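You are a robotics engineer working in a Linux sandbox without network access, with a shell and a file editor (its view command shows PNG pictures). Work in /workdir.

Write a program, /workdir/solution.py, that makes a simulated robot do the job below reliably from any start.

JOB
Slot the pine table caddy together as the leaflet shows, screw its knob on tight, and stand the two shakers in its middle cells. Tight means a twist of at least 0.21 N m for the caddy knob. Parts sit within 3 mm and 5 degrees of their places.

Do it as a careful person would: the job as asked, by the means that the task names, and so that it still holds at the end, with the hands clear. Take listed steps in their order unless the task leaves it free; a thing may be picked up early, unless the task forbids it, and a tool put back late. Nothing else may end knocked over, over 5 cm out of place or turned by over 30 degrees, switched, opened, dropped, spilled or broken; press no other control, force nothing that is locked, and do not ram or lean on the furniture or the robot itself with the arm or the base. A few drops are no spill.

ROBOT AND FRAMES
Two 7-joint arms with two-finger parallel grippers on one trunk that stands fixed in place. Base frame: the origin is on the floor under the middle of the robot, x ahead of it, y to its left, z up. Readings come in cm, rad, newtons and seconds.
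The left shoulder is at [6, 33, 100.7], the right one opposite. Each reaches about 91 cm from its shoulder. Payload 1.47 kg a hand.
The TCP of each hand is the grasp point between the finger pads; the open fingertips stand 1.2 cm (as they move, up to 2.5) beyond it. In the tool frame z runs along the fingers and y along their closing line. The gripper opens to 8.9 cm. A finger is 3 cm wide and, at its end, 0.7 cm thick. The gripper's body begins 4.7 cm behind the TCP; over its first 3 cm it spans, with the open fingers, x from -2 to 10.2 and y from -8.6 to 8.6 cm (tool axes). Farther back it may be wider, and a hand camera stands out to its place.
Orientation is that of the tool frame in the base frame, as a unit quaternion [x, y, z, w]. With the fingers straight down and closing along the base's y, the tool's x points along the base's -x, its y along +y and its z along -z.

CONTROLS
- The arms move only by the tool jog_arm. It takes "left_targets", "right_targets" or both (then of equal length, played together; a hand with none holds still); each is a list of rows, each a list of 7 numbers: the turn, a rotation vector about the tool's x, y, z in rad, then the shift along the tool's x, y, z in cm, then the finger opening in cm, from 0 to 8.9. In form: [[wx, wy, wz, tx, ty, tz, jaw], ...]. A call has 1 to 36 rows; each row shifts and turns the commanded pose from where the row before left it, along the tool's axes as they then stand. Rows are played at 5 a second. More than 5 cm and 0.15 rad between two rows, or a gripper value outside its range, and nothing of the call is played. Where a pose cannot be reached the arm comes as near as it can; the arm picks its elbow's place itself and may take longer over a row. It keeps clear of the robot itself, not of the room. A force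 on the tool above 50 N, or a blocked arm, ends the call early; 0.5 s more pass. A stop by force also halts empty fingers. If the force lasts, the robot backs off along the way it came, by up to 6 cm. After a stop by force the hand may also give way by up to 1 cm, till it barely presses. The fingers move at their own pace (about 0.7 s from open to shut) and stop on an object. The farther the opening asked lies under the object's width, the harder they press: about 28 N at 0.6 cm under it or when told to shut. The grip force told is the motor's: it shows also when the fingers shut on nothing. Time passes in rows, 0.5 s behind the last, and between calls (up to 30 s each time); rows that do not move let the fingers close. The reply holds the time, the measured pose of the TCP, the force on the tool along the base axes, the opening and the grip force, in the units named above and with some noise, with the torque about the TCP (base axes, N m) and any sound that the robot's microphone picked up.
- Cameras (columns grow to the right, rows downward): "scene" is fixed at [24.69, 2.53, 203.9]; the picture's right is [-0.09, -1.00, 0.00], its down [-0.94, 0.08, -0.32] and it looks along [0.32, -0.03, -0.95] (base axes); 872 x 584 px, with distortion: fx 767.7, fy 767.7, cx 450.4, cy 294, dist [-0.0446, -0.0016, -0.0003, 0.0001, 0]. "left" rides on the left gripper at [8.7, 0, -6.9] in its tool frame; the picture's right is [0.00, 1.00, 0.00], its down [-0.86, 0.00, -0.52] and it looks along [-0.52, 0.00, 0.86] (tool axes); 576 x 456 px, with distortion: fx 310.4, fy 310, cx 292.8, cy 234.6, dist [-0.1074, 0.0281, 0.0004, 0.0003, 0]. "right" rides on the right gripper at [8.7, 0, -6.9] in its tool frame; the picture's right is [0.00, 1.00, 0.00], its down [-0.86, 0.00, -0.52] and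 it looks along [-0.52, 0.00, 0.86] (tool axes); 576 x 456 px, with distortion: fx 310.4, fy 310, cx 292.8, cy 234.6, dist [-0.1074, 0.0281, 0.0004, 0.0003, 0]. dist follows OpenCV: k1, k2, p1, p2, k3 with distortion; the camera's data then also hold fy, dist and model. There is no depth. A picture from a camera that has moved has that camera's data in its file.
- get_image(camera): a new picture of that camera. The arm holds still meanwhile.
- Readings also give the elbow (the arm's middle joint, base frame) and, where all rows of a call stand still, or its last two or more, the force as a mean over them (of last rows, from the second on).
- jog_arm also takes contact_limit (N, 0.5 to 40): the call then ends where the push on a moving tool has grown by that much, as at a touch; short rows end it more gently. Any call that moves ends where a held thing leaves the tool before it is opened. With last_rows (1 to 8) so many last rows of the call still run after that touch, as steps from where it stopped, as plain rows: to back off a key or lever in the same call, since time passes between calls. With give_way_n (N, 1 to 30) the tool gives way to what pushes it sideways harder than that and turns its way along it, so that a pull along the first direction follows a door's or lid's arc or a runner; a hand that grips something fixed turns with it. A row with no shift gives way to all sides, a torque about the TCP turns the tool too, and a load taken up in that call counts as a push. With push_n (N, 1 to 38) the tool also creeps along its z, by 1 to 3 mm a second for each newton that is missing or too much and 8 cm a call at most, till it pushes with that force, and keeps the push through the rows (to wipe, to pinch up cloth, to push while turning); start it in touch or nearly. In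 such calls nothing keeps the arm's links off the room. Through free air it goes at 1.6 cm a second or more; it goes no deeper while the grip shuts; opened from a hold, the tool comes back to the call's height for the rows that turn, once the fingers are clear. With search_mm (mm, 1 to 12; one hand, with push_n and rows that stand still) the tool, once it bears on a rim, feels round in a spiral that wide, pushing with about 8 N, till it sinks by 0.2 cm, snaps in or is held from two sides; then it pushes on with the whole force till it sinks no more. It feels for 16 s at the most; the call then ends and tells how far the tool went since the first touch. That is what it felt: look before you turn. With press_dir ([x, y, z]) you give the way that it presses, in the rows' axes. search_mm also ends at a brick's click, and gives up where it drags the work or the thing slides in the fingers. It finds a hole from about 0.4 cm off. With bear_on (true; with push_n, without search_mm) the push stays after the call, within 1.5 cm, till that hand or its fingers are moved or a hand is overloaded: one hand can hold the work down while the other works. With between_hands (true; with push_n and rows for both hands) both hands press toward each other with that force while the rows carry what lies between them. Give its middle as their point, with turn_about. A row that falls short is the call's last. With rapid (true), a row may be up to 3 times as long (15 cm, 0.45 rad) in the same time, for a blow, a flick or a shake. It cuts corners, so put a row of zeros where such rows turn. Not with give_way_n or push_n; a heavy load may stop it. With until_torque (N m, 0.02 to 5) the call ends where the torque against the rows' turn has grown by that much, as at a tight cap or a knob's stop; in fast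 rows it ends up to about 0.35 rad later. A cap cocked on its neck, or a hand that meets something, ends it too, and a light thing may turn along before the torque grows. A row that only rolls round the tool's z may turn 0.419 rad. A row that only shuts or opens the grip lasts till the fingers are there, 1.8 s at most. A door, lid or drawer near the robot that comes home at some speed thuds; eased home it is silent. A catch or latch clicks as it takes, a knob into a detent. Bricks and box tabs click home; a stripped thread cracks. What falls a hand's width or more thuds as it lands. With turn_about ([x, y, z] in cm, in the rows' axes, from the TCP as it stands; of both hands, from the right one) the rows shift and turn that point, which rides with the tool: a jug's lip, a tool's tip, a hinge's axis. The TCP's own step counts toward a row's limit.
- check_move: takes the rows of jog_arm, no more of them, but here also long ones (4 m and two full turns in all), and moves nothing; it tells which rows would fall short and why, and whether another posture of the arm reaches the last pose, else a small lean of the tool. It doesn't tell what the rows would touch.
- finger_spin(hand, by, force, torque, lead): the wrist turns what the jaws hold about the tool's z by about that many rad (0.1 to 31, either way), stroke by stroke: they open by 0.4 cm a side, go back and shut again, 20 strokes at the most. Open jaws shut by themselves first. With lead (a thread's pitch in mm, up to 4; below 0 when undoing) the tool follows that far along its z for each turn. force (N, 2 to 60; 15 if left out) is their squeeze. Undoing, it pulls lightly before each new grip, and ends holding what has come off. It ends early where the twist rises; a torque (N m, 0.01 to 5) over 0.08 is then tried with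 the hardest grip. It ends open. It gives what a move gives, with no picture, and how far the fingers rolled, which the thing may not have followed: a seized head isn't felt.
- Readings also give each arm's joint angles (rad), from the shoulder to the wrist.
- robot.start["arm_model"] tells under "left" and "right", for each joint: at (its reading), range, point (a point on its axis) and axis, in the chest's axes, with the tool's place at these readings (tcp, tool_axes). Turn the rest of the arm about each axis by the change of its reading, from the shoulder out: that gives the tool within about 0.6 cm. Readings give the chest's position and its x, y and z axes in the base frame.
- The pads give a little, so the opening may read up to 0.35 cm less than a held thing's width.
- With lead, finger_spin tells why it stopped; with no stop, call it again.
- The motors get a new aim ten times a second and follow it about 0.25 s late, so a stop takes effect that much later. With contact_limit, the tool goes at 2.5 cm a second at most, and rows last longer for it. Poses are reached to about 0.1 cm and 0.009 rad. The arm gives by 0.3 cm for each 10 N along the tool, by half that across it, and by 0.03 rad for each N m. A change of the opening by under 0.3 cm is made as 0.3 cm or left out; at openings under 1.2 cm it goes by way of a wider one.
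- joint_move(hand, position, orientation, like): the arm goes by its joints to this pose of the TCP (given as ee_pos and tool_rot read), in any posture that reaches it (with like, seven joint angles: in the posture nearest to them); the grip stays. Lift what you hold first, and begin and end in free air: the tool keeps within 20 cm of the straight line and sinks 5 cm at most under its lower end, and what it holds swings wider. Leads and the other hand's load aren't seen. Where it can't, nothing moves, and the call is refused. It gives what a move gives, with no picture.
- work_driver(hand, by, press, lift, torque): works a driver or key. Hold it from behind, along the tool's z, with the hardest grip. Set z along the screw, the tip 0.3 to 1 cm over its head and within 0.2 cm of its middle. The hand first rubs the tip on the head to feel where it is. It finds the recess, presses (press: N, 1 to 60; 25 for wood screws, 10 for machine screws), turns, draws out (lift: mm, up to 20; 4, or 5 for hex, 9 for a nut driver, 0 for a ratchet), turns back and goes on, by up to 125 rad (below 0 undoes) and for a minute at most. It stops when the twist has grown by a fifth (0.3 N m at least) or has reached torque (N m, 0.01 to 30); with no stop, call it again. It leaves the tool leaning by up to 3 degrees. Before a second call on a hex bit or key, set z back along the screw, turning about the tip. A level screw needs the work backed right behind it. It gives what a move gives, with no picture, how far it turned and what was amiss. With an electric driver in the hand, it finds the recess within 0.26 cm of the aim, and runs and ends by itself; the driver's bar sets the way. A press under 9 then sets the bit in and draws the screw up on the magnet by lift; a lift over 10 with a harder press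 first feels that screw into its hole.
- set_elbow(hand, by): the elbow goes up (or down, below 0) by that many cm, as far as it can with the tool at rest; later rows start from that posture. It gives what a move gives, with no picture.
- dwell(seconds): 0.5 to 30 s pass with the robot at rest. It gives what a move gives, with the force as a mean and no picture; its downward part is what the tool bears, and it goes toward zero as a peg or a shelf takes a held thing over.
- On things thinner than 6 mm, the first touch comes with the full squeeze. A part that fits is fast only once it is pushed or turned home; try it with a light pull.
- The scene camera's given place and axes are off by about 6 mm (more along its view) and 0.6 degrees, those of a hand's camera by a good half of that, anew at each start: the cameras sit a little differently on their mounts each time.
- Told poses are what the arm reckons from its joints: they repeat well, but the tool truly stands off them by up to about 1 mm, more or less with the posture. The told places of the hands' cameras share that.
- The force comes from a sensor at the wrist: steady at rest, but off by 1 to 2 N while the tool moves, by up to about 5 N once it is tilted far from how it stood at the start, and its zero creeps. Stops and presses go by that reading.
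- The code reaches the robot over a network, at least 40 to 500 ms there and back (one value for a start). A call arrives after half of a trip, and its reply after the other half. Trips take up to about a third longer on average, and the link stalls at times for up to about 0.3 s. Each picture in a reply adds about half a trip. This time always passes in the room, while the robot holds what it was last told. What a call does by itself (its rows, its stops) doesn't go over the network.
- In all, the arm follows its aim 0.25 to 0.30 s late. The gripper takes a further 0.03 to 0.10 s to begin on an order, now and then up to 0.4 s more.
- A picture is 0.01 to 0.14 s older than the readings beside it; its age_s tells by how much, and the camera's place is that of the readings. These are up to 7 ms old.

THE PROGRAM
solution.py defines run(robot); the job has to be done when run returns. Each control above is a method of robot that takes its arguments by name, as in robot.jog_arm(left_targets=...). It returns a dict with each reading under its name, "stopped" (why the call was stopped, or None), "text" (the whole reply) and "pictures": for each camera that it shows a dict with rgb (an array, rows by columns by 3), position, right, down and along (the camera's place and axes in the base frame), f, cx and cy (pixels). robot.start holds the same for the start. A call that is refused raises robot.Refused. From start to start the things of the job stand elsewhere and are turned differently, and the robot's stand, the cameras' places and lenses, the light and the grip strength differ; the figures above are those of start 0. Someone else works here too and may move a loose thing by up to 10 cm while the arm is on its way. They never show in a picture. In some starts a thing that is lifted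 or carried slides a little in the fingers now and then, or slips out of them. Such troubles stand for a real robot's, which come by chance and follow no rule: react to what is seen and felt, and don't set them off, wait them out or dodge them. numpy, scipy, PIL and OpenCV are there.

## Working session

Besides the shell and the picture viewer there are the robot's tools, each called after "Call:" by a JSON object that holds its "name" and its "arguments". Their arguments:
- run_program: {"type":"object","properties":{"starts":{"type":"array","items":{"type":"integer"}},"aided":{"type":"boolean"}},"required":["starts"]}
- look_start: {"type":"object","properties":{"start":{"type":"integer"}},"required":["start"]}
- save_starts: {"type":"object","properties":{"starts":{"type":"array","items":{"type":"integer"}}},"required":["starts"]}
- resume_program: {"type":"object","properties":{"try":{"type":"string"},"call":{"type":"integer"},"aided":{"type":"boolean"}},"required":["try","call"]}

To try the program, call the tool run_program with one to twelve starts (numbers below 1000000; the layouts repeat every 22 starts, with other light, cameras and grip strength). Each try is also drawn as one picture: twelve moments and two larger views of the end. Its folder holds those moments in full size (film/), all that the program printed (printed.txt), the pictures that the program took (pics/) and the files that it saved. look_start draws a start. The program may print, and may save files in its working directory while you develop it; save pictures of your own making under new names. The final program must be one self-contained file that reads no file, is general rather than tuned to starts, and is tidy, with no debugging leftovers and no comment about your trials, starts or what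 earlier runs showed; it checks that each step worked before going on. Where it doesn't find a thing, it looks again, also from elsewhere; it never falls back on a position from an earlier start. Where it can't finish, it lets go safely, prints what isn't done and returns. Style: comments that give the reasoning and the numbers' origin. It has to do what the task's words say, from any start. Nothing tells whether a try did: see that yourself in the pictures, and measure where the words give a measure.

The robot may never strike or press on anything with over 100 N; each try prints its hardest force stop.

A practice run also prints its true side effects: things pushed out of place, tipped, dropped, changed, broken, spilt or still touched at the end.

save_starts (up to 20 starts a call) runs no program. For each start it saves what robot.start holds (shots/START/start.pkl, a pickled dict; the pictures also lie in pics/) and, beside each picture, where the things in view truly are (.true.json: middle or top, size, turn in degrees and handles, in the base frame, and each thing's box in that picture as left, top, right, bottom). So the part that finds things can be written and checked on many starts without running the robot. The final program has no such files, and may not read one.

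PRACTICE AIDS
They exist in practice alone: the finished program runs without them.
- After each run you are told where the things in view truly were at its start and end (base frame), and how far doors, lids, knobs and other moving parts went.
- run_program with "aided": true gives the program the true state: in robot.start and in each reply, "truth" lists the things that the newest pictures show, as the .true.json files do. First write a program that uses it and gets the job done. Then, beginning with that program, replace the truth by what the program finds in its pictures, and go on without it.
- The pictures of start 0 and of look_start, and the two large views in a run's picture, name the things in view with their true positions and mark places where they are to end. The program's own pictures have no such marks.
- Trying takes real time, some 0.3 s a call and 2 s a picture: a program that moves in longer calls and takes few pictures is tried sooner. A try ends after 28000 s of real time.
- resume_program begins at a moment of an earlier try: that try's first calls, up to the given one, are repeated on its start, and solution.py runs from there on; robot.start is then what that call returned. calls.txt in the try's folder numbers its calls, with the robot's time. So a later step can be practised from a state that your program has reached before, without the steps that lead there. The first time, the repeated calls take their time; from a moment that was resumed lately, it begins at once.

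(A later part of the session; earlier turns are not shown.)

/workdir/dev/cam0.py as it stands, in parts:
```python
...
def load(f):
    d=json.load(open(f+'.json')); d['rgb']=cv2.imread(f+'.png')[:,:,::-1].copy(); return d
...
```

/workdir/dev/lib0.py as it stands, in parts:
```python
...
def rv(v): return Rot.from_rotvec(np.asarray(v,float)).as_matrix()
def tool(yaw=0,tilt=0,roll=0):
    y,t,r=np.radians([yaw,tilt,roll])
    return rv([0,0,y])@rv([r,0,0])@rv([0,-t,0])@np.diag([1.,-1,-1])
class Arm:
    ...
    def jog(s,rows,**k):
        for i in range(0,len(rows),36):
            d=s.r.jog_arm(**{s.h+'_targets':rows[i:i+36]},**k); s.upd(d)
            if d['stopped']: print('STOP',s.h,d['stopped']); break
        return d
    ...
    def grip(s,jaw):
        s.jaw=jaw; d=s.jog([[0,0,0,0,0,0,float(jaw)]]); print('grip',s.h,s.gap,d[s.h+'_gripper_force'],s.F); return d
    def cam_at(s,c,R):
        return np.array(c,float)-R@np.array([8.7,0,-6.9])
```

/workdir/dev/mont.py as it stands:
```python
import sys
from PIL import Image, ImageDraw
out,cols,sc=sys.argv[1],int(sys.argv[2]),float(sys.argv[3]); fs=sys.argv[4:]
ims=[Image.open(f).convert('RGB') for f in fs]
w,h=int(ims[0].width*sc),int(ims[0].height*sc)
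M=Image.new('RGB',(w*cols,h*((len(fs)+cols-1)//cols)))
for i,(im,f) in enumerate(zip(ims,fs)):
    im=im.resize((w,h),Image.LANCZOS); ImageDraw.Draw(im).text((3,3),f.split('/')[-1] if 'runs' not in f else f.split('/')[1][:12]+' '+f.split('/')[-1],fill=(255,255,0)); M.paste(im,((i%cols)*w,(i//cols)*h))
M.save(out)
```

View /tmp/a.png

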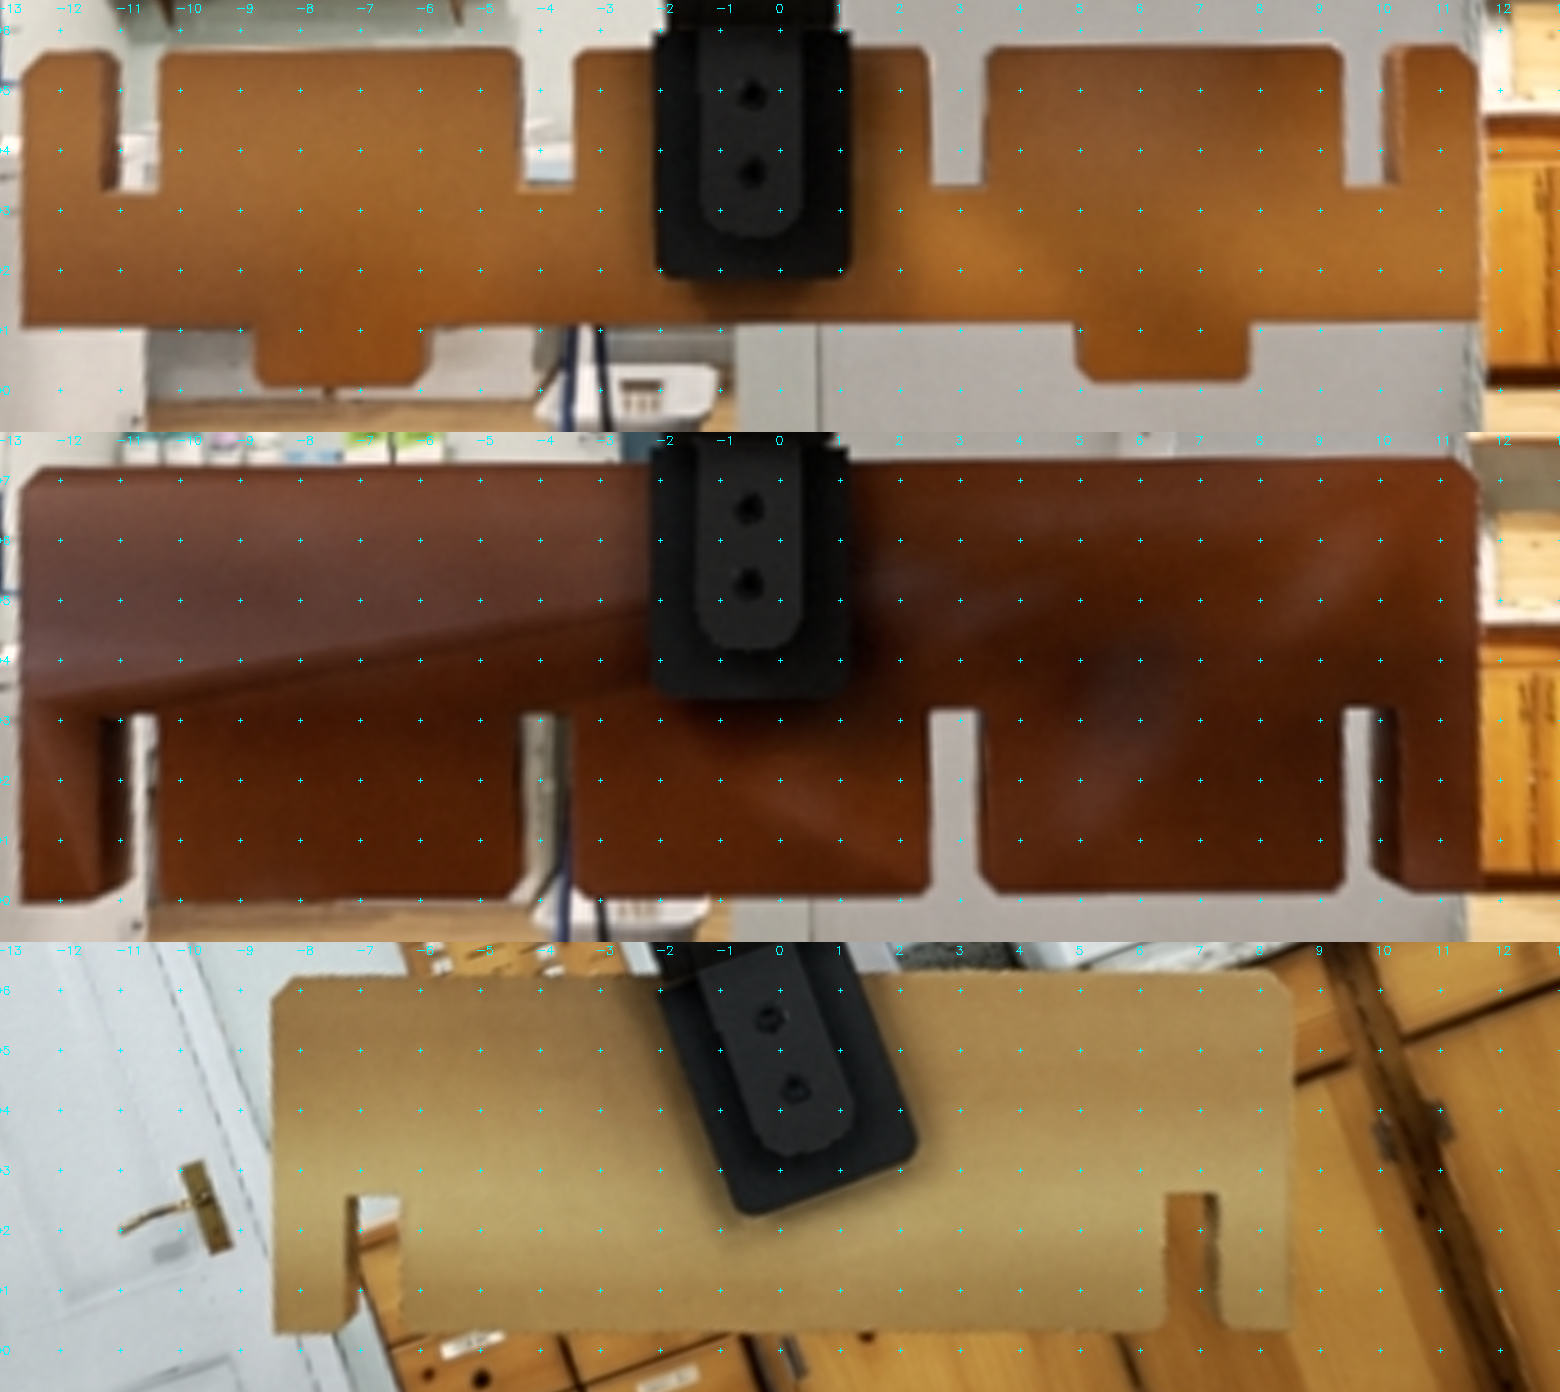

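```bash
cd /workdir
cat >> dev/lib0.py <<'E'
class Arm2(Arm):
    def __init__(s,robot,hand):
        super().__init__(robot,hand); s.sync()
    def sync(s): s.cp=s.p.copy(); s.cR=s.R.copy()
    def jm(s,p,R):
        d=super().jm(p,R); s.cp=np.array(p,float); s.cR=R; return d
    def rows(s,p,R,jaw,step=3.,turn=.12):
        w=Rot.from_matrix(s.cR.T@R).as_rotvec(); dp=np.array(p)-s.cp
        n=int(max(1,np.ceil(np.linalg.norm(dp)/step),np.ceil(np.linalg.norm(w)/turn)))
        return [[*map(float,w/n),*map(float,(s.cR@rv(w*i/n)).T@dp/n),float(jaw)] for i in range(n)]
    def go(s,p,R=None,jaw=None,step=3.,still=0,**k):
        R=s.cR if R is None else R
        if jaw is not None: s.jaw=jaw
        d=s.jog(s.rows(p,R,s.jaw,step)+[[0,0,0,0,0,0,float(s.jaw)]]*still,**k)
        print('go',s.h,np.array(p,float),'err',s.p-p,np.degrees(Rot.from_matrix(s.R@R.T).as_rotvec()),'F',s.F,'T',s.T,'gap',s.gap,'t',d['time'])
        s.cp=np.array(p,float); s.cR=R
        if d['stopped']: s.sync()
        return d
    def rel(s,dp,**k): return s.go(s.cp+np.array(dp,float),**k)
def brief(d):
    return ' | '.join(l for l in d['text'].split('\n') if not any(l.startswith(x) for x in ('left_','right_','chest','time')))
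E
cat > dev/e2.py <<'E'
def run(robot):
    L=Arm2(robot,'left'); Rr=Arm2(robot,'right')
    def shot(c):
        return robot.get_image(camera=c)
    def truth(name,c='scene'):
        return [t for t in shot(c)['truth'] if t['name']==name]
    L.jm([55,35,100],tool(0,20)); Rr.jm([55,-25,100],tool(0,20))
    Rr.go([59.7,-1.4,95],tool(0,0),jaw=6,still=2); shot('right'); Rr.go([59.7,-1.4,83.5],still=2); Rr.grip(0); Rr.rel([0,0,2]); Rr.go([55,-14,85.5]); Rr.rel([0,0,-2.3],step=.5,contact_limit=3); Rr.grip(6); Rr.rel([0,0,12]); Rr.go([55,-25,100],tool(0,20))
    L.go([74,9,95],tool(-20,20),jaw=3); L.go([74,9,82],step=2,still=2); L.grip(0); L.rel([0,0,1.5]); L.go([62.5,10,83.5],still=2); L.rel([0,0,-1.8],step=.5,contact_limit=4); L.grip(3); L.rel([0,0,12])
    L.go([62,10,95],tool(0,31),jaw=8.9,still=2); f=truth('caddy floor','left')[0]; print(f)
    for yaw,t,p in [(-60,31,[62,10,95]),(-120,20,[60,12,93]),(60,20,[60,12,93]),(0,0,[66,10,93])]:
        L.go(p,tool(yaw,t),still=2); shot('left')
    c=np.array([*f['centre'][:2],0]); fy=f['yaw']; u=rv([0,0,np.radians(fy)])[:,0]; v=rv([0,0,np.radians(fy)])[:,1]; Z=np.array([0,0,1.])
    def insert(A,p,R,lift):
        A.go(p+Z*10,R); A.go(p+Z*lift,still=2); shot(A.h); shot('right' if A is L else 'left')
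        d=A.go(p-Z*.3,step=.4,contact_limit=6); print(brief(d)); print('REACHED',A.p-p)
        A.grip(3); A.rel([0,0,10],still=1); print([(t['name'],t['centre'],t['yaw'],t['tilt']) for t in shot(A.h)['truth']])
    for y,s in [(29,1),(35,-1)]:
        L.go([69,y,92],tool(0,20),jaw=3.5); L.go([69,y,80.3],step=2,still=2); L.grip(0); L.go([69,y,90.5])
        insert(L,c+s*6.8*v+Z*(80.3-.4),tool(fy,20),1.8)
    L.go([55,35,100],tool(0,20))
    for y,s in [(-8.4,-10.2),(-13.6,-3.4),(-18.8,3.4),(-24,10.2)]:
        Rr.go([74.5,y,92],tool(0,28),jaw=3.5); Rr.go([74.5,y,80.7],step=2,still=2); Rr.grip(0); Rr.go([74.5,y,91.5])
        insert(Rr,c+s*u+Z*(80.7+.6),tool(fy+90,28),5.3)
    Rr.go([55,-25,100],tool(0,20))
    L.go([69,41,92],tool(0,20),jaw=3.5); L.go([69,41,81.7],step=2,still=2); L.grip(0); L.go([69,41,93])
    p=c+Z*(81.7+.6); L.go(p+Z*11,tool(fy,20)); insert(L,p,tool(fy,20),9.6)
    L.go([62,10,98],tool(0,31),jaw=8.9,still=2); shot('left')
    L.go([55,35,100],tool(0,20))
    k=truth('caddy knob')[0]; print(k)
    for yaw,t,p in [(0,31,[55,-23.6,88]),(-62,0,[56,-23.6,88]),(-62,-10,[56,-23.6,84]),(-120,10,[56,-23.6,86])]:
        Rr.go(p,tool(yaw,t),jaw=8.9,still=2); shot('right')
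E
cat dev/lib0.py dev/e2.py > solution.py
```

```text
(no output)
```

Call:
{"name": "run_program", "arguments": {"starts": [12], "aided": true}}

```text
start 12: the program ran to its end; ended at 234 s after 129 calls; force stops 0; side effects: none; picture: runs/004_start12/film.png
truly, at the start (base frame, cm): caddy floor middle [74.0, 9.0, 79.7], turned -90.0 degrees; side rail middle [69.0, 35.0, 78.0], turned 0.0 degrees; side rail middle [69.0, 29.0, 78.0], turned 0.0 degrees; cross board middle [74.5, -8.4, 78.2], turned 0.0 degrees; cross board middle [74.5, -13.6, 78.2], turned 0.0 degrees; cross board middle [74.5, -18.8, 78.2], turned 0.0 degrees; cross board middle [74.5, -24.0, 78.2], turned 0.0 degrees; middle rail middle [69.0, 41.0, 78.8], turned 0.0 degrees; salt shaker middle [59.7, -1.4, 79.5], turned -142.0 degrees; pepper shaker middle [65.7, -30.5, 78.3], turned -33.0 degrees; caddy knob middle [56.3, -23.6, 76.1], turned 118.0 degrees
truly, at the end (base frame, cm): caddy floor middle [62.3, 9.8, 79.7], turned -90.0 degrees; side rail middle [55.6, 9.8, 77.9], turned -90.0 degrees; side rail middle [69.2, 9.7, 77.9], turned -90.0 degrees; cross board middle [62.4, 19.9, 79.1], turned 0.0 degrees; cross board middle [62.4, 13.2, 79.1], turned 0.0 degrees; cross board middle [62.4, 6.4, 79.1], turned 0.0 degrees; cross board middle [62.4, -0.4, 79.1], turned 0.0 degrees; middle rail middle [67.0, 9.8, 82.8], turned -88.0 degrees; salt shaker middle [55.1, -14.0, 79.5], turned -142.0 degrees; pepper shaker middle [65.7, -30.5, 78.3], turned -33.0 degrees; caddy knob middle [56.3, -23.6, 76.1], turned 119.0 degrees; short board rack middle [74.5, -16.4, 75.7], turned -89.0 degrees; long board rack middle [69.0, 35.0, 75.7], turned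 -90.0 degrees; green cutting board middle [69.0, 9.0, 74.1], turned -90.0 degrees
. ] T [ 0.   -0.01  0.01] gap 1.41 t 207.6
go left [62.5  9.9 91.9] err [ 0.   -0.06 -0.03] [ 0.05 -0.09 -0.07] F [ 0.2  0.1 -1.3] T [-0.02  0.03 -0.01] gap 1.41 t 209.0
STOP left stopped in row 4 (left hand): the force on the tool changed by as much as was asked; the commanded pose now lies on the row's line, as far along as the tool got
go left [62.5  9.9 82. ] err [ 0.09 -0.09  9.33] [ 0.05 -0.09 -0.07] F [ 0.5  0.3 -0.2] T [ 0.01  0.05 -0.01] gap 1.41 t 211.4
left joints allow a turn about the tool's z of: [2.269, -4.538] | stopped in row 4 (left hand): the force on the tool changed by as much as was asked; the commanded pose now lies on the row's line, as far along as the tool got
REACHED [ 0.09 -0.09  9.03]
grip left 2.96 0.5 [ 0.6  0.3 -0.3]
go left [ 62.59   9.81 101.33] err [-0.09  0.11  0.01] [-0.01 -0.01 -0.08] F [-0.1  0.1 -0.4] T [-0.02  0.    0.  ] gap 2.96 t 214.5
[('caddy floor', [62.3, 9.8, 79.7], -90.0, 0), ('side rail', [55.6, 9.8, 77.9], -90.0, 0), ('side rail', [69.2, 9.7, 77.9], -90.0, 0), ('cross board', [62.4, 19.9, 79.1], 0.0, 2), ('cross board', [62.4, 13.2, 79.1], 0.0, 0), ('cross board', [62.4, 6.4, 79.1], 0.0, 0), ('cross board', [62.4, -0.4, 79.1], 0.0, 1), ('middle rail', [67.0, 9.8, 82.8], -88.0, 90), ('salt shaker', [55.1, -14.0, 79.5], -142.0, 0), ('pepper shaker', [65.7, -30.5, 78.3], -33.0, 0), ('caddy knob', [56.3, -23.6, 76.1], 119.0, 86), ('green cutting board', [69.0, 9.0, 74.1], -90.0, 0), ('short board rack', [74.5, -16.4, 75.7], -89.0, 0), ('long board rack', [69.0, 35.0, 75.7], -90.0, 0), ('leaflet', [96.7, 11.5, 86.8], -90.0, 0)]
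go left [62. 10. 98.] err [-0.04  0.02 -0.01] [ 0.09  0.04 -0.33] F [ 0.   0.  -0.3] T [ 0.02 -0.01 -0.01] gap 8.88 t 218.9
go left [ 55.  35. 100.] err [-0.06  0.06  0.08] [-0.05 -0.04 -0.36] F [0.  0.4 0.1] T [-0.06  0.01 -0.05] gap 8.88 t 221.9
{'name': 'caddy knob', 'centre': [56.3, -23.6, 76.1], 'size': [3.1, 3.1, 7.2], 'yaw': 119.0, 'tilt': 86, 'foot_top_z': [74.3, 77.9]}
go right [ 55.  -23.6  88. ] err [ 0.02 -0.03  0.08] [ 0.11 -0.1   0.03] F [ 0.  -0.2 -0.6] T [ 0.02 -0.05  0.01] gap 8.88 t 224.6
go right [ 56.  -23.6  88. ] err [ 0.07 -0.02  0.09] [-0.26  0.02 -0.1 ] F [ 0.  -0.2  0. ] T [0.02 0.   0.  ] gap 8.88 t 228.2
go right [ 56.  -23.6  84. ] err [ 0.08 -0.06  0.14] [-0.19 -0.12  0.01] F [ 0.1 -0.2 -0.2] T [0.02 0.01 0.  ] gap 8.88 t 230.3
go right [ 56.  -23.6  86. ] err [ 0.05 -0.07  0.09] [ 0.18  0.03 -0.14] F [ 0.2 -0.1  0.1] T [ 0.02  0.02 -0.01] gap 8.88 t 233.7
```

```bash
cd /workdir; grep -B2 -A0 REACHED runs/004_start12/printed.txt | grep -v "joints allow" | cut -c1-170; grep -A1 "^grip" runs/004_start12/printed.txt | grep -v '^--' | head -12 | cut -c1-150; ls runs/004_start12/pics/*.png | xargs -n1 basename | tr '\n' ' '
```

```text
go left [69.3  9.9 79.6] err [ 0.08 -0.17  0.61] [-0.2  -0.16  0.03] F [ 0.5 -0.2  0.4] T [-0.11  0.04  0.01] gap 0.8 t 78.3
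REACHED [ 0.08 -0.17  0.31]
--
go left [55.7  9.9 79.6] err [-0.06  0.1   0.68] [ 0.05  0.07 -0.09] F [ 0.3 -0.2  0.2] T [-0.06  0.03  0.  ] gap 0.8 t 99.4
REACHED [-0.06  0.1   0.38]
--
go right [62.5 20.1 81. ] err [-0.05 -0.02  2.85] [0.31 0.09 0.19] F [ 0.2 -0.3 -0.9] T [ 0.03 -0.02  0.02] gap 0.8 t 123.2
REACHED [-0.05 -0.02  2.55]
--
go right [62.5 13.3 81. ] err [-0.19  0.04  1.64] [ 0.03 -0.02 -0.11] F [ 0.7 -0.2 -0.7] T [ 0.07 -0.01  0.05] gap 0.8 t 144.3
REACHED [-0.19  0.04  1.34]
--
go right [62.5  6.5 81. ] err [-0.01 -0.06  2.06] [ 0.14  0.12 -0.08] F [ 0.3  0.1 -0.9] T [ 0.04  0.   -0.02] gap 0.8 t 167.3
REACHED [-0.01 -0.06  1.76]
--
go right [62.5 -0.3 81. ] err [-0.09 -0.09  1.73] [-0.22 -0.02 -0.06] F [ 0.   0.1 -1.6] T [ 0.06  0.06 -0.01] gap 0.8 t 189.2
REACHED [-0.09 -0.09  1.43]
--
go left [62.5  9.9 82. ] err [ 0.09 -0.09  9.33] [ 0.05 -0.09 -0.07] F [ 0.5  0.3 -0.2] T [ 0.01  0.05 -0.01] gap 1.41 t 211.4
REACHED [ 0.09 -0.09  9.03]
grip right 3.47 28.1 [-0.3 -0.1  0. ]
go right [59.7 -1.4 85.5] err [ 0.01 -0.03 -0.01] [ 0.11 -0.11  0.11] F [ 0.  -0.1 -0.9] T [ 0.01 -0.01  0.  ] gap 3.47 t 15.6
grip right 6.0 0.0 [-0.1 -0.2 -0.1]
go right [ 55.07 -14.02  95.51] err [-0.05 -0.02  0.03] [ 0.   -0.11 -0.  ] F [ 0.  -0.1 -0.1] T [ 0.02 -0.01 -0.01] gap 6.0 t 22.3
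grip left 0.56 27.7 [0.2 0.3 0.4]
go left [74.   9.  83.5] err [-0.07 -0.13  0.09] [ 0.17  0.09 -0.09] F [-0.2  0.  -3.5] T [ 0.01 -0.04  0.  ] gap 0.56 t 32.9
grip left 3.01 0.2 [-0.3  0.1 -0.4]
go left [62.46  9.96 94.05] err [-0.05  0.02 -0.09] [ 0.04  0.11 -0.11] F [ 0.1  0.  -1.1] T [ 0.01 -0.01 -0.02] gap 3.01 t 39.9
grip left 0.8 27.5 [0.2 0.4 0.2]
go left [69.  29.  90.5] err [ 0.06 -0.08 -0.11] [-0.05 -0.15 -0.36] F [ 0.2 -0.1 -0.8] T [0.03 0.   0.  ] gap 0.8 t 69.8
grip left 3.01 0.1 [ 0.2  0.  -0.4]
go left [69.38  9.73 90.21] err [-0.03  0.05  0.  ] [0. 0. 0.] F [ 0.1 -0.1 -0.3] T [0.01 0.02 0.  ] gap 3.01 t 81.3
000_left.png 000_right.png 000_scene.png 005_right.png 028_left.png 031_left.png 033_left.png 036_left.png 038_left.png 048_left.png 049_right.png 054_left.png 063_left.png 064_right.png 069_left.png 080_right.png 081_left.png 086_right.png 094_right.png 095_left.png 100_right.png 109_right.png 110_left.png 115_right.png 123_right.png 124_left.png 129_right.png 139_left.png 140_right.png 145_left.png 147_left.png 149_scene.png 151_right.png 153_right.png 155_right.png 157_right.png 
```

```bash
cd /workdir; p=runs/004_start12/pics; python3 dev/mont.py /tmp/a.png 3 1 $p/{031_left,048_left,049_right,080_right,081_left,123_right,139_left,147_left,155_right}.png
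```

```text
(no output)
```

View /tmp/a.png

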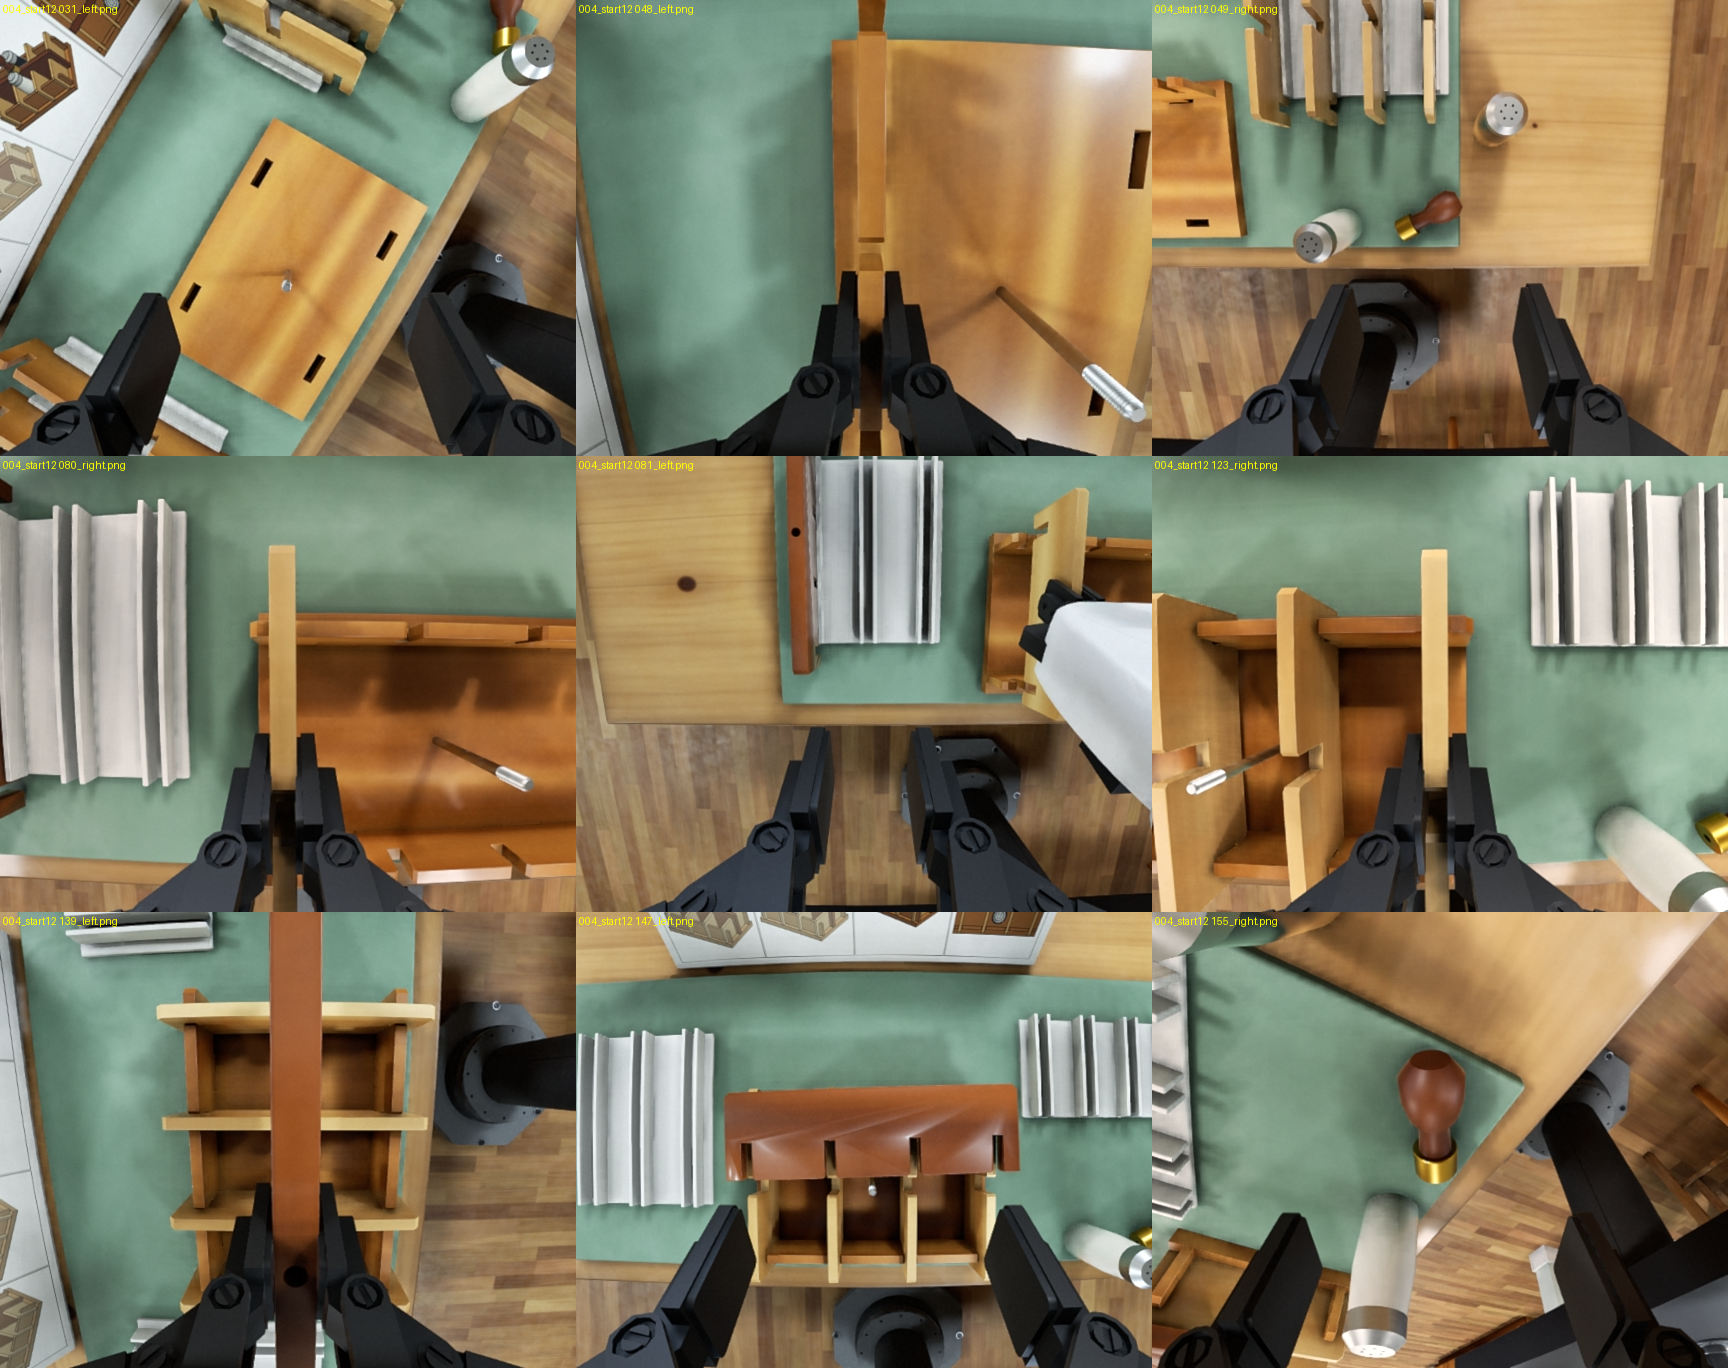

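```bash
cd /workdir; df -h . | tail -1
python3 - <<'E'
import pickle,numpy as np
from scipy.spatial.transform import Rotation as Rot
A=[]
for s in range(40):
    d=pickle.load(open(f'shots/{s}/start.pkl','rb'))
    for h in ['left','right']:
        p=d['pictures'][h]; R=Rot.from_quat(d[h+'_tool_rot']).as_matrix()
        A.append(np.r_[R.T@(p['position']-d[h+'_ee_pos']),R.T@p['along'],R.T@p['right'],p['f'],p['cx']])
A=np.array(A); print(A.mean(0).round(4),A.std(0).round(4))
E
cat > dev/e3.py <<'E'
def run(robot):
    import builtins; pr=builtins.print; globals()['print']=lambda *a,**k:None
    L=Arm2(robot,'left'); Rr=Arm2(robot,'right'); log=[]
    def shot(A,tag):
        d=robot.get_image(camera=A.h); p=dict(d['pictures'][A.h]); p.update(hand=A.h,tag=tag,truth=d['truth'],p=A.p,R=A.R,gap=A.gap,keys=list(d.keys())); 
        p['rgb']=cv2.imencode('.png',p['rgb'])[1]; log.append(p); return d['truth']
    T={}
    def aim(A,target,yaw,tilt,dist,tag):
        R=tool(yaw,tilt); c=np.array(target)-dist*(R@np.array([-.515,0,.857])); A.go(A.cam_at(c,R),R,step=4,still=2); return shot(A,tag)
    L.jm(L.cam_at([60,28,118],tool(0,31)),tool(0,31)); Rr.jm(Rr.cam_at([60,-16,118],tool(0,31)),tool(0,31))
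    for A in (L,Rr):
        A.go(A.cp,still=2)
        for t in shot(A,'survey'): T[t['name']]=t
    f=np.array(T['caddy floor']['centre']); f[2]=76
    for A,s,home in ((L,1,[50,40,105]),(Rr,-1,[50,-40,105])):
        (Rr if A is L else L).go([50,-s*40,105],tool(0,20),step=4)
        az=np.degrees(np.arctan2(f[1]-33*s,f[0]-6)); e=rv([0,0,np.radians(az)])[:,0]
        c=f-e*14; c[2]=96
        for yaw,tilt in ((0,50),(0,15),(-80,15),(80,15)):
            A.go(c+(np.array([0,0,3]) if yaw else 0),tool(az+yaw,tilt) if not yaw else tool(az,25)@rv([0,0,-np.radians(yaw)]),step=4,still=2); shot(A,'cal')
        A.go(c,tool(az,25),step=4)
    for n in ('caddy knob','pepper shaker','salt shaker'):
        if n not in T: pr('missing',n); continue
        c=np.array(T[n]['centre']); A,s=(L,1) if c[1]>8 else (Rr,-1)
        (Rr if A is L else L).go([50,-s*40,105],tool(0,20),step=4)
        az=np.degrees(np.arctan2(c[1]-33*s,c[0]-6))
        aim(A,c,az,31,25,n); aim(A,c,az,65,23,n)
    pickle.dump(log,open('log.pkl','wb'))
E
cat dev/lib0.py dev/e3.py > solution.py
```

```text
/dev/vda        252G  1.6G   80G   2% /
[ 8.6681e+00 -2.6000e-03 -6.9945e+00 -5.1690e-01  0.0000e+00  8.5600e-01
 -1.0000e-04  1.0000e+00 -1.0000e-04  3.1040e+02  2.9280e+02] [0.0377 0.0309 0.0387 0.0008 0.0009 0.0005 0.0011 0.     0.0009 0.
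 0.    ]
```

Call:
{"name": "run_program", "arguments": {"starts": [0,1,2,5,9,11,17,18,21], "aided": true}}

```text
start 0: the program ran to its end; ended at 76 s after 41 calls; force stops 0; side effects: none; picture: runs/005_start0/film.png
truly, at the start (base frame, cm): caddy floor middle [73.5, 6.7, 79.7], turned -21.0 degrees; side rail middle [70.1, 30.4, 78.0], turned -1.0 degrees; side rail middle [70.0, 24.4, 78.0], turned -1.0 degrees; cross board middle [75.0, -13.1, 78.2], turned -1.0 degrees; cross board middle [74.9, -18.3, 78.2], turned -1.0 degrees; cross board middle [74.8, -23.5, 78.2], turned -1.0 degrees; cross board middle [74.7, -28.7, 78.2], turned -1.0 degrees; middle rail middle [70.2, 36.4, 78.8], turned -1.0 degrees; salt shaker middle [58.6, -11.6, 79.5], turned 143.0 degrees; pepper shaker middle [70.2, -37.5, 78.3], turned 163.0 degrees; caddy knob middle [52.9, 15.2, 75.5], turned 176.0 degrees
truly, at the end (base frame, cm): caddy floor middle [73.5, 6.7, 79.7], turned -21.0 degrees; side rail middle [70.1, 30.4, 78.0], turned -1.0 degrees; side rail middle [70.0, 24.4, 78.0], turned -1.0 degrees; cross board middle [75.0, -13.1, 78.2], turned -1.0 degrees; cross board middle [74.9, -18.3, 78.2], turned -1.0 degrees; cross board middle [74.8, -23.5, 78.2], turned -1.0 degrees; cross board middle [74.7, -28.7, 78.2], turned -1.0 degrees; middle rail middle [70.2, 36.4, 78.8], turned -1.0 degrees; salt shaker middle [58.6, -11.6, 79.5], turned 143.0 degrees; pepper shaker middle [70.2, -37.5, 78.3], turned 163.0 degrees; caddy knob middle [52.9, 15.2, 75.5], turned 176.0 degrees; short board rack middle [74.8, -20.9, 75.7], turned -91.0 degrees; green cutting board middle [69.7, 4.4, 74.1], turned -91.0 degrees; long board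 rack middle [70.1, 30.4, 75.7], turned -91.0 degrees

start 1: the program ran to its end; ended at 72 s after 41 calls; force stops 0; side effects: none; picture: runs/005_start1/film.png
truly, at the start (base frame, cm): caddy floor middle [71.9, 3.8, 79.7], turned 85.0 degrees; side rail middle [69.5, 27.6, 78.0], turned 0.0 degrees; side rail middle [69.6, 21.6, 78.0], turned 0.0 degrees; cross board middle [75.4, -15.7, 78.2], turned 0.0 degrees; cross board middle [75.4, -20.9, 78.2], turned 0.0 degrees; cross board middle [75.5, -26.1, 78.2], turned 0.0 degrees; cross board middle [75.5, -31.3, 78.2], turned 0.0 degrees; middle rail middle [69.5, 33.6, 78.8], turned 0.0 degrees; salt shaker middle [63.3, -14.8, 79.5], turned 9.0 degrees; pepper shaker middle [68.2, -43.0, 75.4], turned -152.0 degrees; caddy knob middle [50.6, -10.6, 74.9], turned -158.0 degrees
truly, at the end (base frame, cm): caddy floor middle [71.9, 3.8, 79.7], turned 85.0 degrees; side rail middle [69.5, 27.6, 78.0], turned 0.0 degrees; side rail middle [69.6, 21.6, 78.0], turned 0.0 degrees; cross board middle [75.4, -15.7, 78.2], turned 0.0 degrees; cross board middle [75.4, -20.9, 78.2], turned 0.0 degrees; cross board middle [75.5, -26.1, 78.2], turned 0.0 degrees; cross board middle [75.5, -31.3, 78.2], turned 0.0 degrees; middle rail middle [69.5, 33.6, 78.8], turned 0.0 degrees; salt shaker middle [63.3, -14.8, 79.5], turned 9.0 degrees; pepper shaker middle [68.2, -43.0, 75.4], turned -152.0 degrees; caddy knob middle [50.6, -10.6, 74.9], turned -158.0 degrees; short board rack middle [75.5, -23.5, 75.7], turned -90.0 degrees; green cutting board middle [69.7, 1.6, 74.1], turned -90.0 degrees; long board rack middle [69.5, 27.6, 75.7], turned -90.0 degrees

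start 2: the program ran to its end; ended at 66 s after 41 calls; force stops 0; side effects: none; picture: runs/005_start2/film.png
truly, at the start (base frame, cm): caddy floor middle [64.4, 13.8, 79.7], turned 172.0 degrees; side rail middle [69.8, 33.7, 78.0], turned -1.0 degrees; side rail middle [69.7, 27.7, 78.0], turned -1.0 degrees; cross board middle [74.8, -9.8, 78.2], turned -1.0 degrees; cross board middle [74.8, -15.0, 78.2], turned -1.0 degrees; cross board middle [74.7, -20.2, 78.2], turned -1.0 degrees; cross board middle [74.6, -25.4, 78.2], turned -1.0 degrees; middle rail middle [69.9, 39.7, 78.8], turned -1.0 degrees; salt shaker middle [61.0, -0.8, 79.5], turned -84.0 degrees; pepper shaker middle [61.0, -14.0, 79.5], turned -178.0 degrees; caddy knob middle [52.6, -4.3, 75.5], turned 147.0 degrees
truly, at the end (base frame, cm): caddy floor middle [64.4, 13.8, 79.7], turned 172.0 degrees; side rail middle [69.8, 33.7, 78.0], turned -1.0 degrees; side rail middle [69.7, 27.7, 78.0], turned -1.0 degrees; cross board middle [74.8, -9.8, 78.2], turned -1.0 degrees; cross board middle [74.8, -15.0, 78.2], turned -1.0 degrees; cross board middle [74.7, -20.2, 78.2], turned -1.0 degrees; cross board middle [74.6, -25.4, 78.2], turned -1.0 degrees; middle rail middle [69.9, 39.7, 78.8], turned -1.0 degrees; salt shaker middle [61.0, -0.8, 79.5], turned -84.0 degrees; pepper shaker middle [61.0, -14.0, 79.5], turned -178.0 degrees; caddy knob middle [52.6, -4.3, 75.5], turned 147.0 degrees; green cutting board middle [69.5, 7.7, 74.1], turned -91.0 degrees; short board rack middle [74.7, -17.6, 75.7], turned -91.0 degrees; long board rack middle [69.8, 33.7, 75.7], turned -91.0 degrees

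start 5: the program ran to its end; ended at 69 s after 41 calls; force stops 0; side effects: none; picture: runs/005_start5/film.png
truly, at the start (base frame, cm): caddy floor middle [75.2, 17.7, 79.7], turned -8.0 degrees; side rail middle [68.9, 38.8, 78.0], turned -1.0 degrees; side rail middle [68.8, 32.8, 78.0], turned -1.0 degrees; cross board middle [73.5, -4.7, 78.2], turned -1.0 degrees; cross board middle [73.4, -9.9, 78.2], turned -1.0 degrees; cross board middle [73.3, -15.1, 78.2], turned -1.0 degrees; cross board middle [73.2, -20.3, 78.2], turned -1.0 degrees; middle rail middle [69.0, 44.8, 78.8], turned -1.0 degrees; salt shaker middle [70.4, 3.3, 79.5], turned -150.0 degrees; pepper shaker middle [55.1, -0.9, 79.5], turned 167.0 degrees; caddy knob middle [51.9, -30.1, 74.9], turned -42.0 degrees
truly, at the end (base frame, cm): caddy floor middle [75.2, 17.7, 79.7], turned -8.0 degrees; side rail middle [68.9, 38.8, 78.0], turned -1.0 degrees; side rail middle [68.8, 32.8, 78.0], turned -1.0 degrees; cross board middle [73.5, -4.7, 78.2], turned -1.0 degrees; cross board middle [73.4, -9.9, 78.2], turned -1.0 degrees; cross board middle [73.3, -15.1, 78.2], turned -1.0 degrees; cross board middle [73.2, -20.3, 78.2], turned -1.0 degrees; middle rail middle [69.0, 44.8, 78.8], turned -1.0 degrees; salt shaker middle [70.4, 3.3, 79.5], turned -150.0 degrees; pepper shaker middle [55.1, -0.9, 79.5], turned 167.0 degrees; caddy knob middle [51.9, -30.1, 74.9], turned -42.0 degrees; short board rack middle [73.4, -12.5, 75.7], turned -91.0 degrees; green cutting board middle [68.4, 12.8, 74.1], turned -91.0 degrees; long board rack middle [68.9, 38.8, 75.7], turned -91.0 degrees; leaflet middle [100.9, 12.5, 86.8], turned -94.0 degrees

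start 9: the program ran to its end; ended at 72 s after 41 calls; force stops 0; side effects: none; picture: runs/005_start9/film.png
truly, at the start (base frame, cm): caddy floor middle [74.2, 12.8, 79.7], turned -90.0 degrees; side rail middle [69.3, 38.8, 78.0], turned 0.0 degrees; side rail middle [69.3, 32.8, 78.0], turned 0.0 degrees; cross board middle [74.6, -4.7, 78.2], turned 0.0 degrees; cross board middle [74.6, -9.9, 78.2], turned 0.0 degrees; cross board middle [74.5, -15.1, 78.2], turned 0.0 degrees; cross board middle [74.5, -20.3, 78.2], turned 0.0 degrees; middle rail middle [69.3, 44.8, 78.8], turned 0.0 degrees; salt shaker middle [59.2, 10.2, 79.5], turned 98.0 degrees; pepper shaker middle [53.6, -6.4, 79.5], turned 98.0 degrees; caddy knob middle [58.2, 26.0, 76.1], turned 17.0 degrees
truly, at the end (base frame, cm): caddy floor middle [74.2, 12.8, 79.7], turned -90.0 degrees; side rail middle [69.3, 38.8, 78.0], turned 0.0 degrees; side rail middle [69.3, 32.8, 78.0], turned 0.0 degrees; cross board middle [74.6, -4.7, 78.2], turned 0.0 degrees; cross board middle [74.6, -9.9, 78.2], turned 0.0 degrees; cross board middle [74.5, -15.1, 78.2], turned 0.0 degrees; cross board middle [74.5, -20.3, 78.2], turned 0.0 degrees; middle rail middle [69.3, 44.8, 78.8], turned 0.0 degrees; salt shaker middle [59.2, 10.2, 79.5], turned 98.0 degrees; pepper shaker middle [53.6, -6.4, 79.5], turned 98.0 degrees; caddy knob middle [58.2, 26.0, 76.1], turned 17.0 degrees; green cutting board middle [69.2, 12.8, 74.1], turned -90.0 degrees; long board rack middle [69.3, 38.8, 75.7], turned -90.0 degrees; short board rack middle [74.6, -12.5, 75.7], turned -90.0 degrees

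start 11: the program ran to its end; ended at 90 s after 41 calls; force stops 0; side effects: none; picture: runs/005_start11/film.png
truly, at the start (base frame, cm): caddy floor middle [68.3, 11.6, 79.7], turned 177.0 degrees; side rail middle [69.2, 32.4, 78.0], turned 0.0 degrees; side rail middle [69.2, 26.4, 78.0], turned 0.0 degrees; cross board middle [74.9, -11.0, 78.2], turned 0.0 degrees; cross board middle [75.0, -16.2, 78.2], turned 0.0 degrees; cross board middle [75.0, -21.4, 78.2], turned 0.0 degrees; cross board middle [75.0, -26.6, 78.2], turned 0.0 degrees; middle rail middle [69.2, 38.4, 78.8], turned 0.0 degrees; salt shaker middle [62.2, -7.5, 79.5], turned -170.0 degrees; pepper shaker middle [63.9, -32.4, 78.3], turned 50.0 degrees; caddy knob middle [56.6, -29.9, 75.5], turned -119.0 degrees
truly, at the end (base frame, cm): caddy floor middle [68.3, 11.6, 79.7], turned 177.0 degrees; side rail middle [69.2, 32.4, 78.0], turned 0.0 degrees; side rail middle [69.2, 26.4, 78.0], turned 0.0 degrees; cross board middle [74.9, -11.0, 78.2], turned 0.0 degrees; cross board middle [75.0, -16.2, 78.2], turned 0.0 degrees; cross board middle [75.0, -21.4, 78.2], turned 0.0 degrees; cross board middle [75.0, -26.6, 78.2], turned 0.0 degrees; middle rail middle [69.2, 38.4, 78.8], turned 0.0 degrees; salt shaker middle [62.2, -7.5, 79.5], turned -170.0 degrees; pepper shaker middle [63.9, -32.4, 78.3], turned 50.0 degrees; caddy knob middle [56.6, -29.9, 75.5], turned -119.0 degrees; short board rack middle [75.0, -18.8, 75.7], turned -90.0 degrees; green cutting board middle [69.4, 6.4, 74.1], turned -90.0 degrees; long board rack middle [69.2, 32.4, 75.7], turned -90.0 degrees

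start 17: the program ran to its end; ended at 77 s after 41 calls; force stops 0; side effects: none; picture: runs/005_start17/film.png
truly, at the start (base frame, cm): caddy floor middle [74.8, 14.3, 79.7], turned -7.0 degrees; side rail middle [71.1, 35.2, 78.0], turned -2.0 degrees; side rail middle [70.9, 29.2, 78.0], turned -2.0 degrees; cross board middle [75.0, -8.4, 78.2], turned -2.0 degrees; cross board middle [74.8, -13.6, 78.2], turned -2.0 degrees; cross board middle [74.6, -18.8, 78.2], turned -2.0 degrees; cross board middle [74.4, -24.0, 78.2], turned -2.0 degrees; middle rail middle [71.3, 41.2, 78.8], turned -2.0 degrees; salt shaker middle [60.8, 0.3, 79.5], turned 65.0 degrees; pepper shaker middle [77.0, -33.1, 78.3], turned 103.0 degrees; caddy knob middle [58.3, 19.7, 76.1], turned 57.0 degrees
truly, at the end (base frame, cm): caddy floor middle [74.8, 14.3, 79.7], turned -7.0 degrees; side rail middle [71.1, 35.2, 78.0], turned -2.0 degrees; side rail middle [70.9, 29.2, 78.0], turned -2.0 degrees; cross board middle [75.0, -8.4, 78.2], turned -2.0 degrees; cross board middle [74.8, -13.6, 78.2], turned -2.0 degrees; cross board middle [74.6, -18.8, 78.2], turned -2.0 degrees; cross board middle [74.4, -24.0, 78.2], turned -2.0 degrees; middle rail middle [71.3, 41.2, 78.8], turned -2.0 degrees; salt shaker middle [60.8, 0.3, 79.5], turned 65.0 degrees; pepper shaker middle [77.0, -33.1, 78.3], turned 103.0 degrees; caddy knob middle [58.3, 19.7, 76.1], turned 57.0 degrees; green cutting board middle [70.2, 9.2, 74.1], turned -92.0 degrees; short board rack middle [74.7, -16.2, 75.7], turned -92.0 degrees; long board rack middle [71.1, 35.2, 75.7], turned -92.0 degrees

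start 18: the program ran to its end; ended at 68 s after 41 calls; force stops 0; side effects: none; picture: runs/005_start18/film.png
truly, at the start (base frame, cm): caddy floor middle [65.3, 3.2, 79.7], turned -1.0 degrees; side rail middle [71.1, 34.1, 78.0], turned -2.0 degrees; side rail middle [70.9, 28.1, 78.0], turned -2.0 degrees; cross board middle [75.0, -9.5, 78.2], turned -2.0 degrees; cross board middle [74.8, -14.7, 78.2], turned -2.0 degrees; cross board middle [74.6, -19.9, 78.2], turned -2.0 degrees; cross board middle [74.4, -25.1, 78.2], turned -2.0 degrees; middle rail middle [71.3, 40.1, 78.8], turned -2.0 degrees; salt shaker middle [59.4, -11.5, 79.5], turned -92.0 degrees; pepper shaker middle [54.1, -20.5, 79.5], turned -145.0 degrees; caddy knob middle [61.9, -26.9, 76.1], turned 9.0 degrees
truly, at the end (base frame, cm): caddy floor middle [65.3, 3.2, 79.7], turned -1.0 degrees; side rail middle [71.1, 34.1, 78.0], turned -2.0 degrees; side rail middle [70.9, 28.1, 78.0], turned -2.0 degrees; cross board middle [75.0, -9.5, 78.2], turned -2.0 degrees; cross board middle [74.8, -14.7, 78.2], turned -2.0 degrees; cross board middle [74.6, -19.9, 78.2], turned -2.0 degrees; cross board middle [74.4, -25.1, 78.2], turned -2.0 degrees; middle rail middle [71.3, 40.1, 78.8], turned -2.0 degrees; salt shaker middle [59.4, -11.5, 79.5], turned -92.0 degrees; pepper shaker middle [54.1, -20.5, 79.5], turned -145.0 degrees; caddy knob middle [61.9, -26.9, 76.1], turned 9.0 degrees; short board rack middle [74.7, -17.3, 75.7], turned -92.0 degrees; green cutting board middle [70.1, 8.1, 74.1], turned -92.0 degrees; long board rack middle [71.1, 34.1, 75.7], turned -92.0 degrees

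start 21: the program ran to its end; ended at 86 s after 41 calls; force stops 0; side effects: none; picture: runs/005_start21/film.png
truly, at the start (base frame, cm): caddy floor middle [74.4, 9.9, 79.7], turned 6.0 degrees; side rail middle [68.3, 35.5, 78.0], turned 0.0 degrees; side rail middle [68.3, 29.5, 78.0], turned 0.0 degrees; cross board middle [73.6, -7.9, 78.2], turned 0.0 degrees; cross board middle [73.6, -13.1, 78.2], turned 0.0 degrees; cross board middle [73.6, -18.3, 78.2], turned 0.0 degrees; cross board middle [73.6, -23.5, 78.2], turned 0.0 degrees; middle rail middle [68.3, 41.5, 78.8], turned 0.0 degrees; salt shaker middle [59.3, -3.9, 79.5], turned 171.0 degrees; pepper shaker middle [57.1, -25.8, 79.5], turned 12.0 degrees; caddy knob middle [53.0, -20.0, 76.1], turned 174.0 degrees; green cutting board middle [68.2, 9.5, 74.1], turned -90.0 degrees; long board rack middle [68.3, 35.5, 75.7], turned -90.0 degrees
truly, at the end (base frame, cm): caddy floor middle [74.4, 9.9, 79.7], turned 6.0 degrees; side rail middle [68.3, 35.5, 78.0], turned 0.0 degrees; side rail middle [68.3, 29.5, 78.0], turned 0.0 degrees; cross board middle [73.6, -7.9, 78.2], turned 0.0 degrees; cross board middle [73.6, -13.1, 78.2], turned 0.0 degrees; cross board middle [73.6, -18.3, 78.2], turned 0.0 degrees; cross board middle [73.6, -23.5, 78.2], turned 0.0 degrees; middle rail middle [68.3, 41.5, 78.8], turned 0.0 degrees; salt shaker middle [59.3, -3.9, 79.5], turned 171.0 degrees; pepper shaker middle [57.1, -25.8, 79.5], turned 12.0 degrees; caddy knob middle [53.0, -20.0, 76.1], turned 174.0 degrees; short board rack middle [73.6, -15.7, 75.7], turned -90.0 degrees; green cutting board middle [68.2, 9.5, 74.1], turned -90.0 degrees; long board rack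 middle [68.3, 35.5, 75.7], turned -90.0 degrees
```

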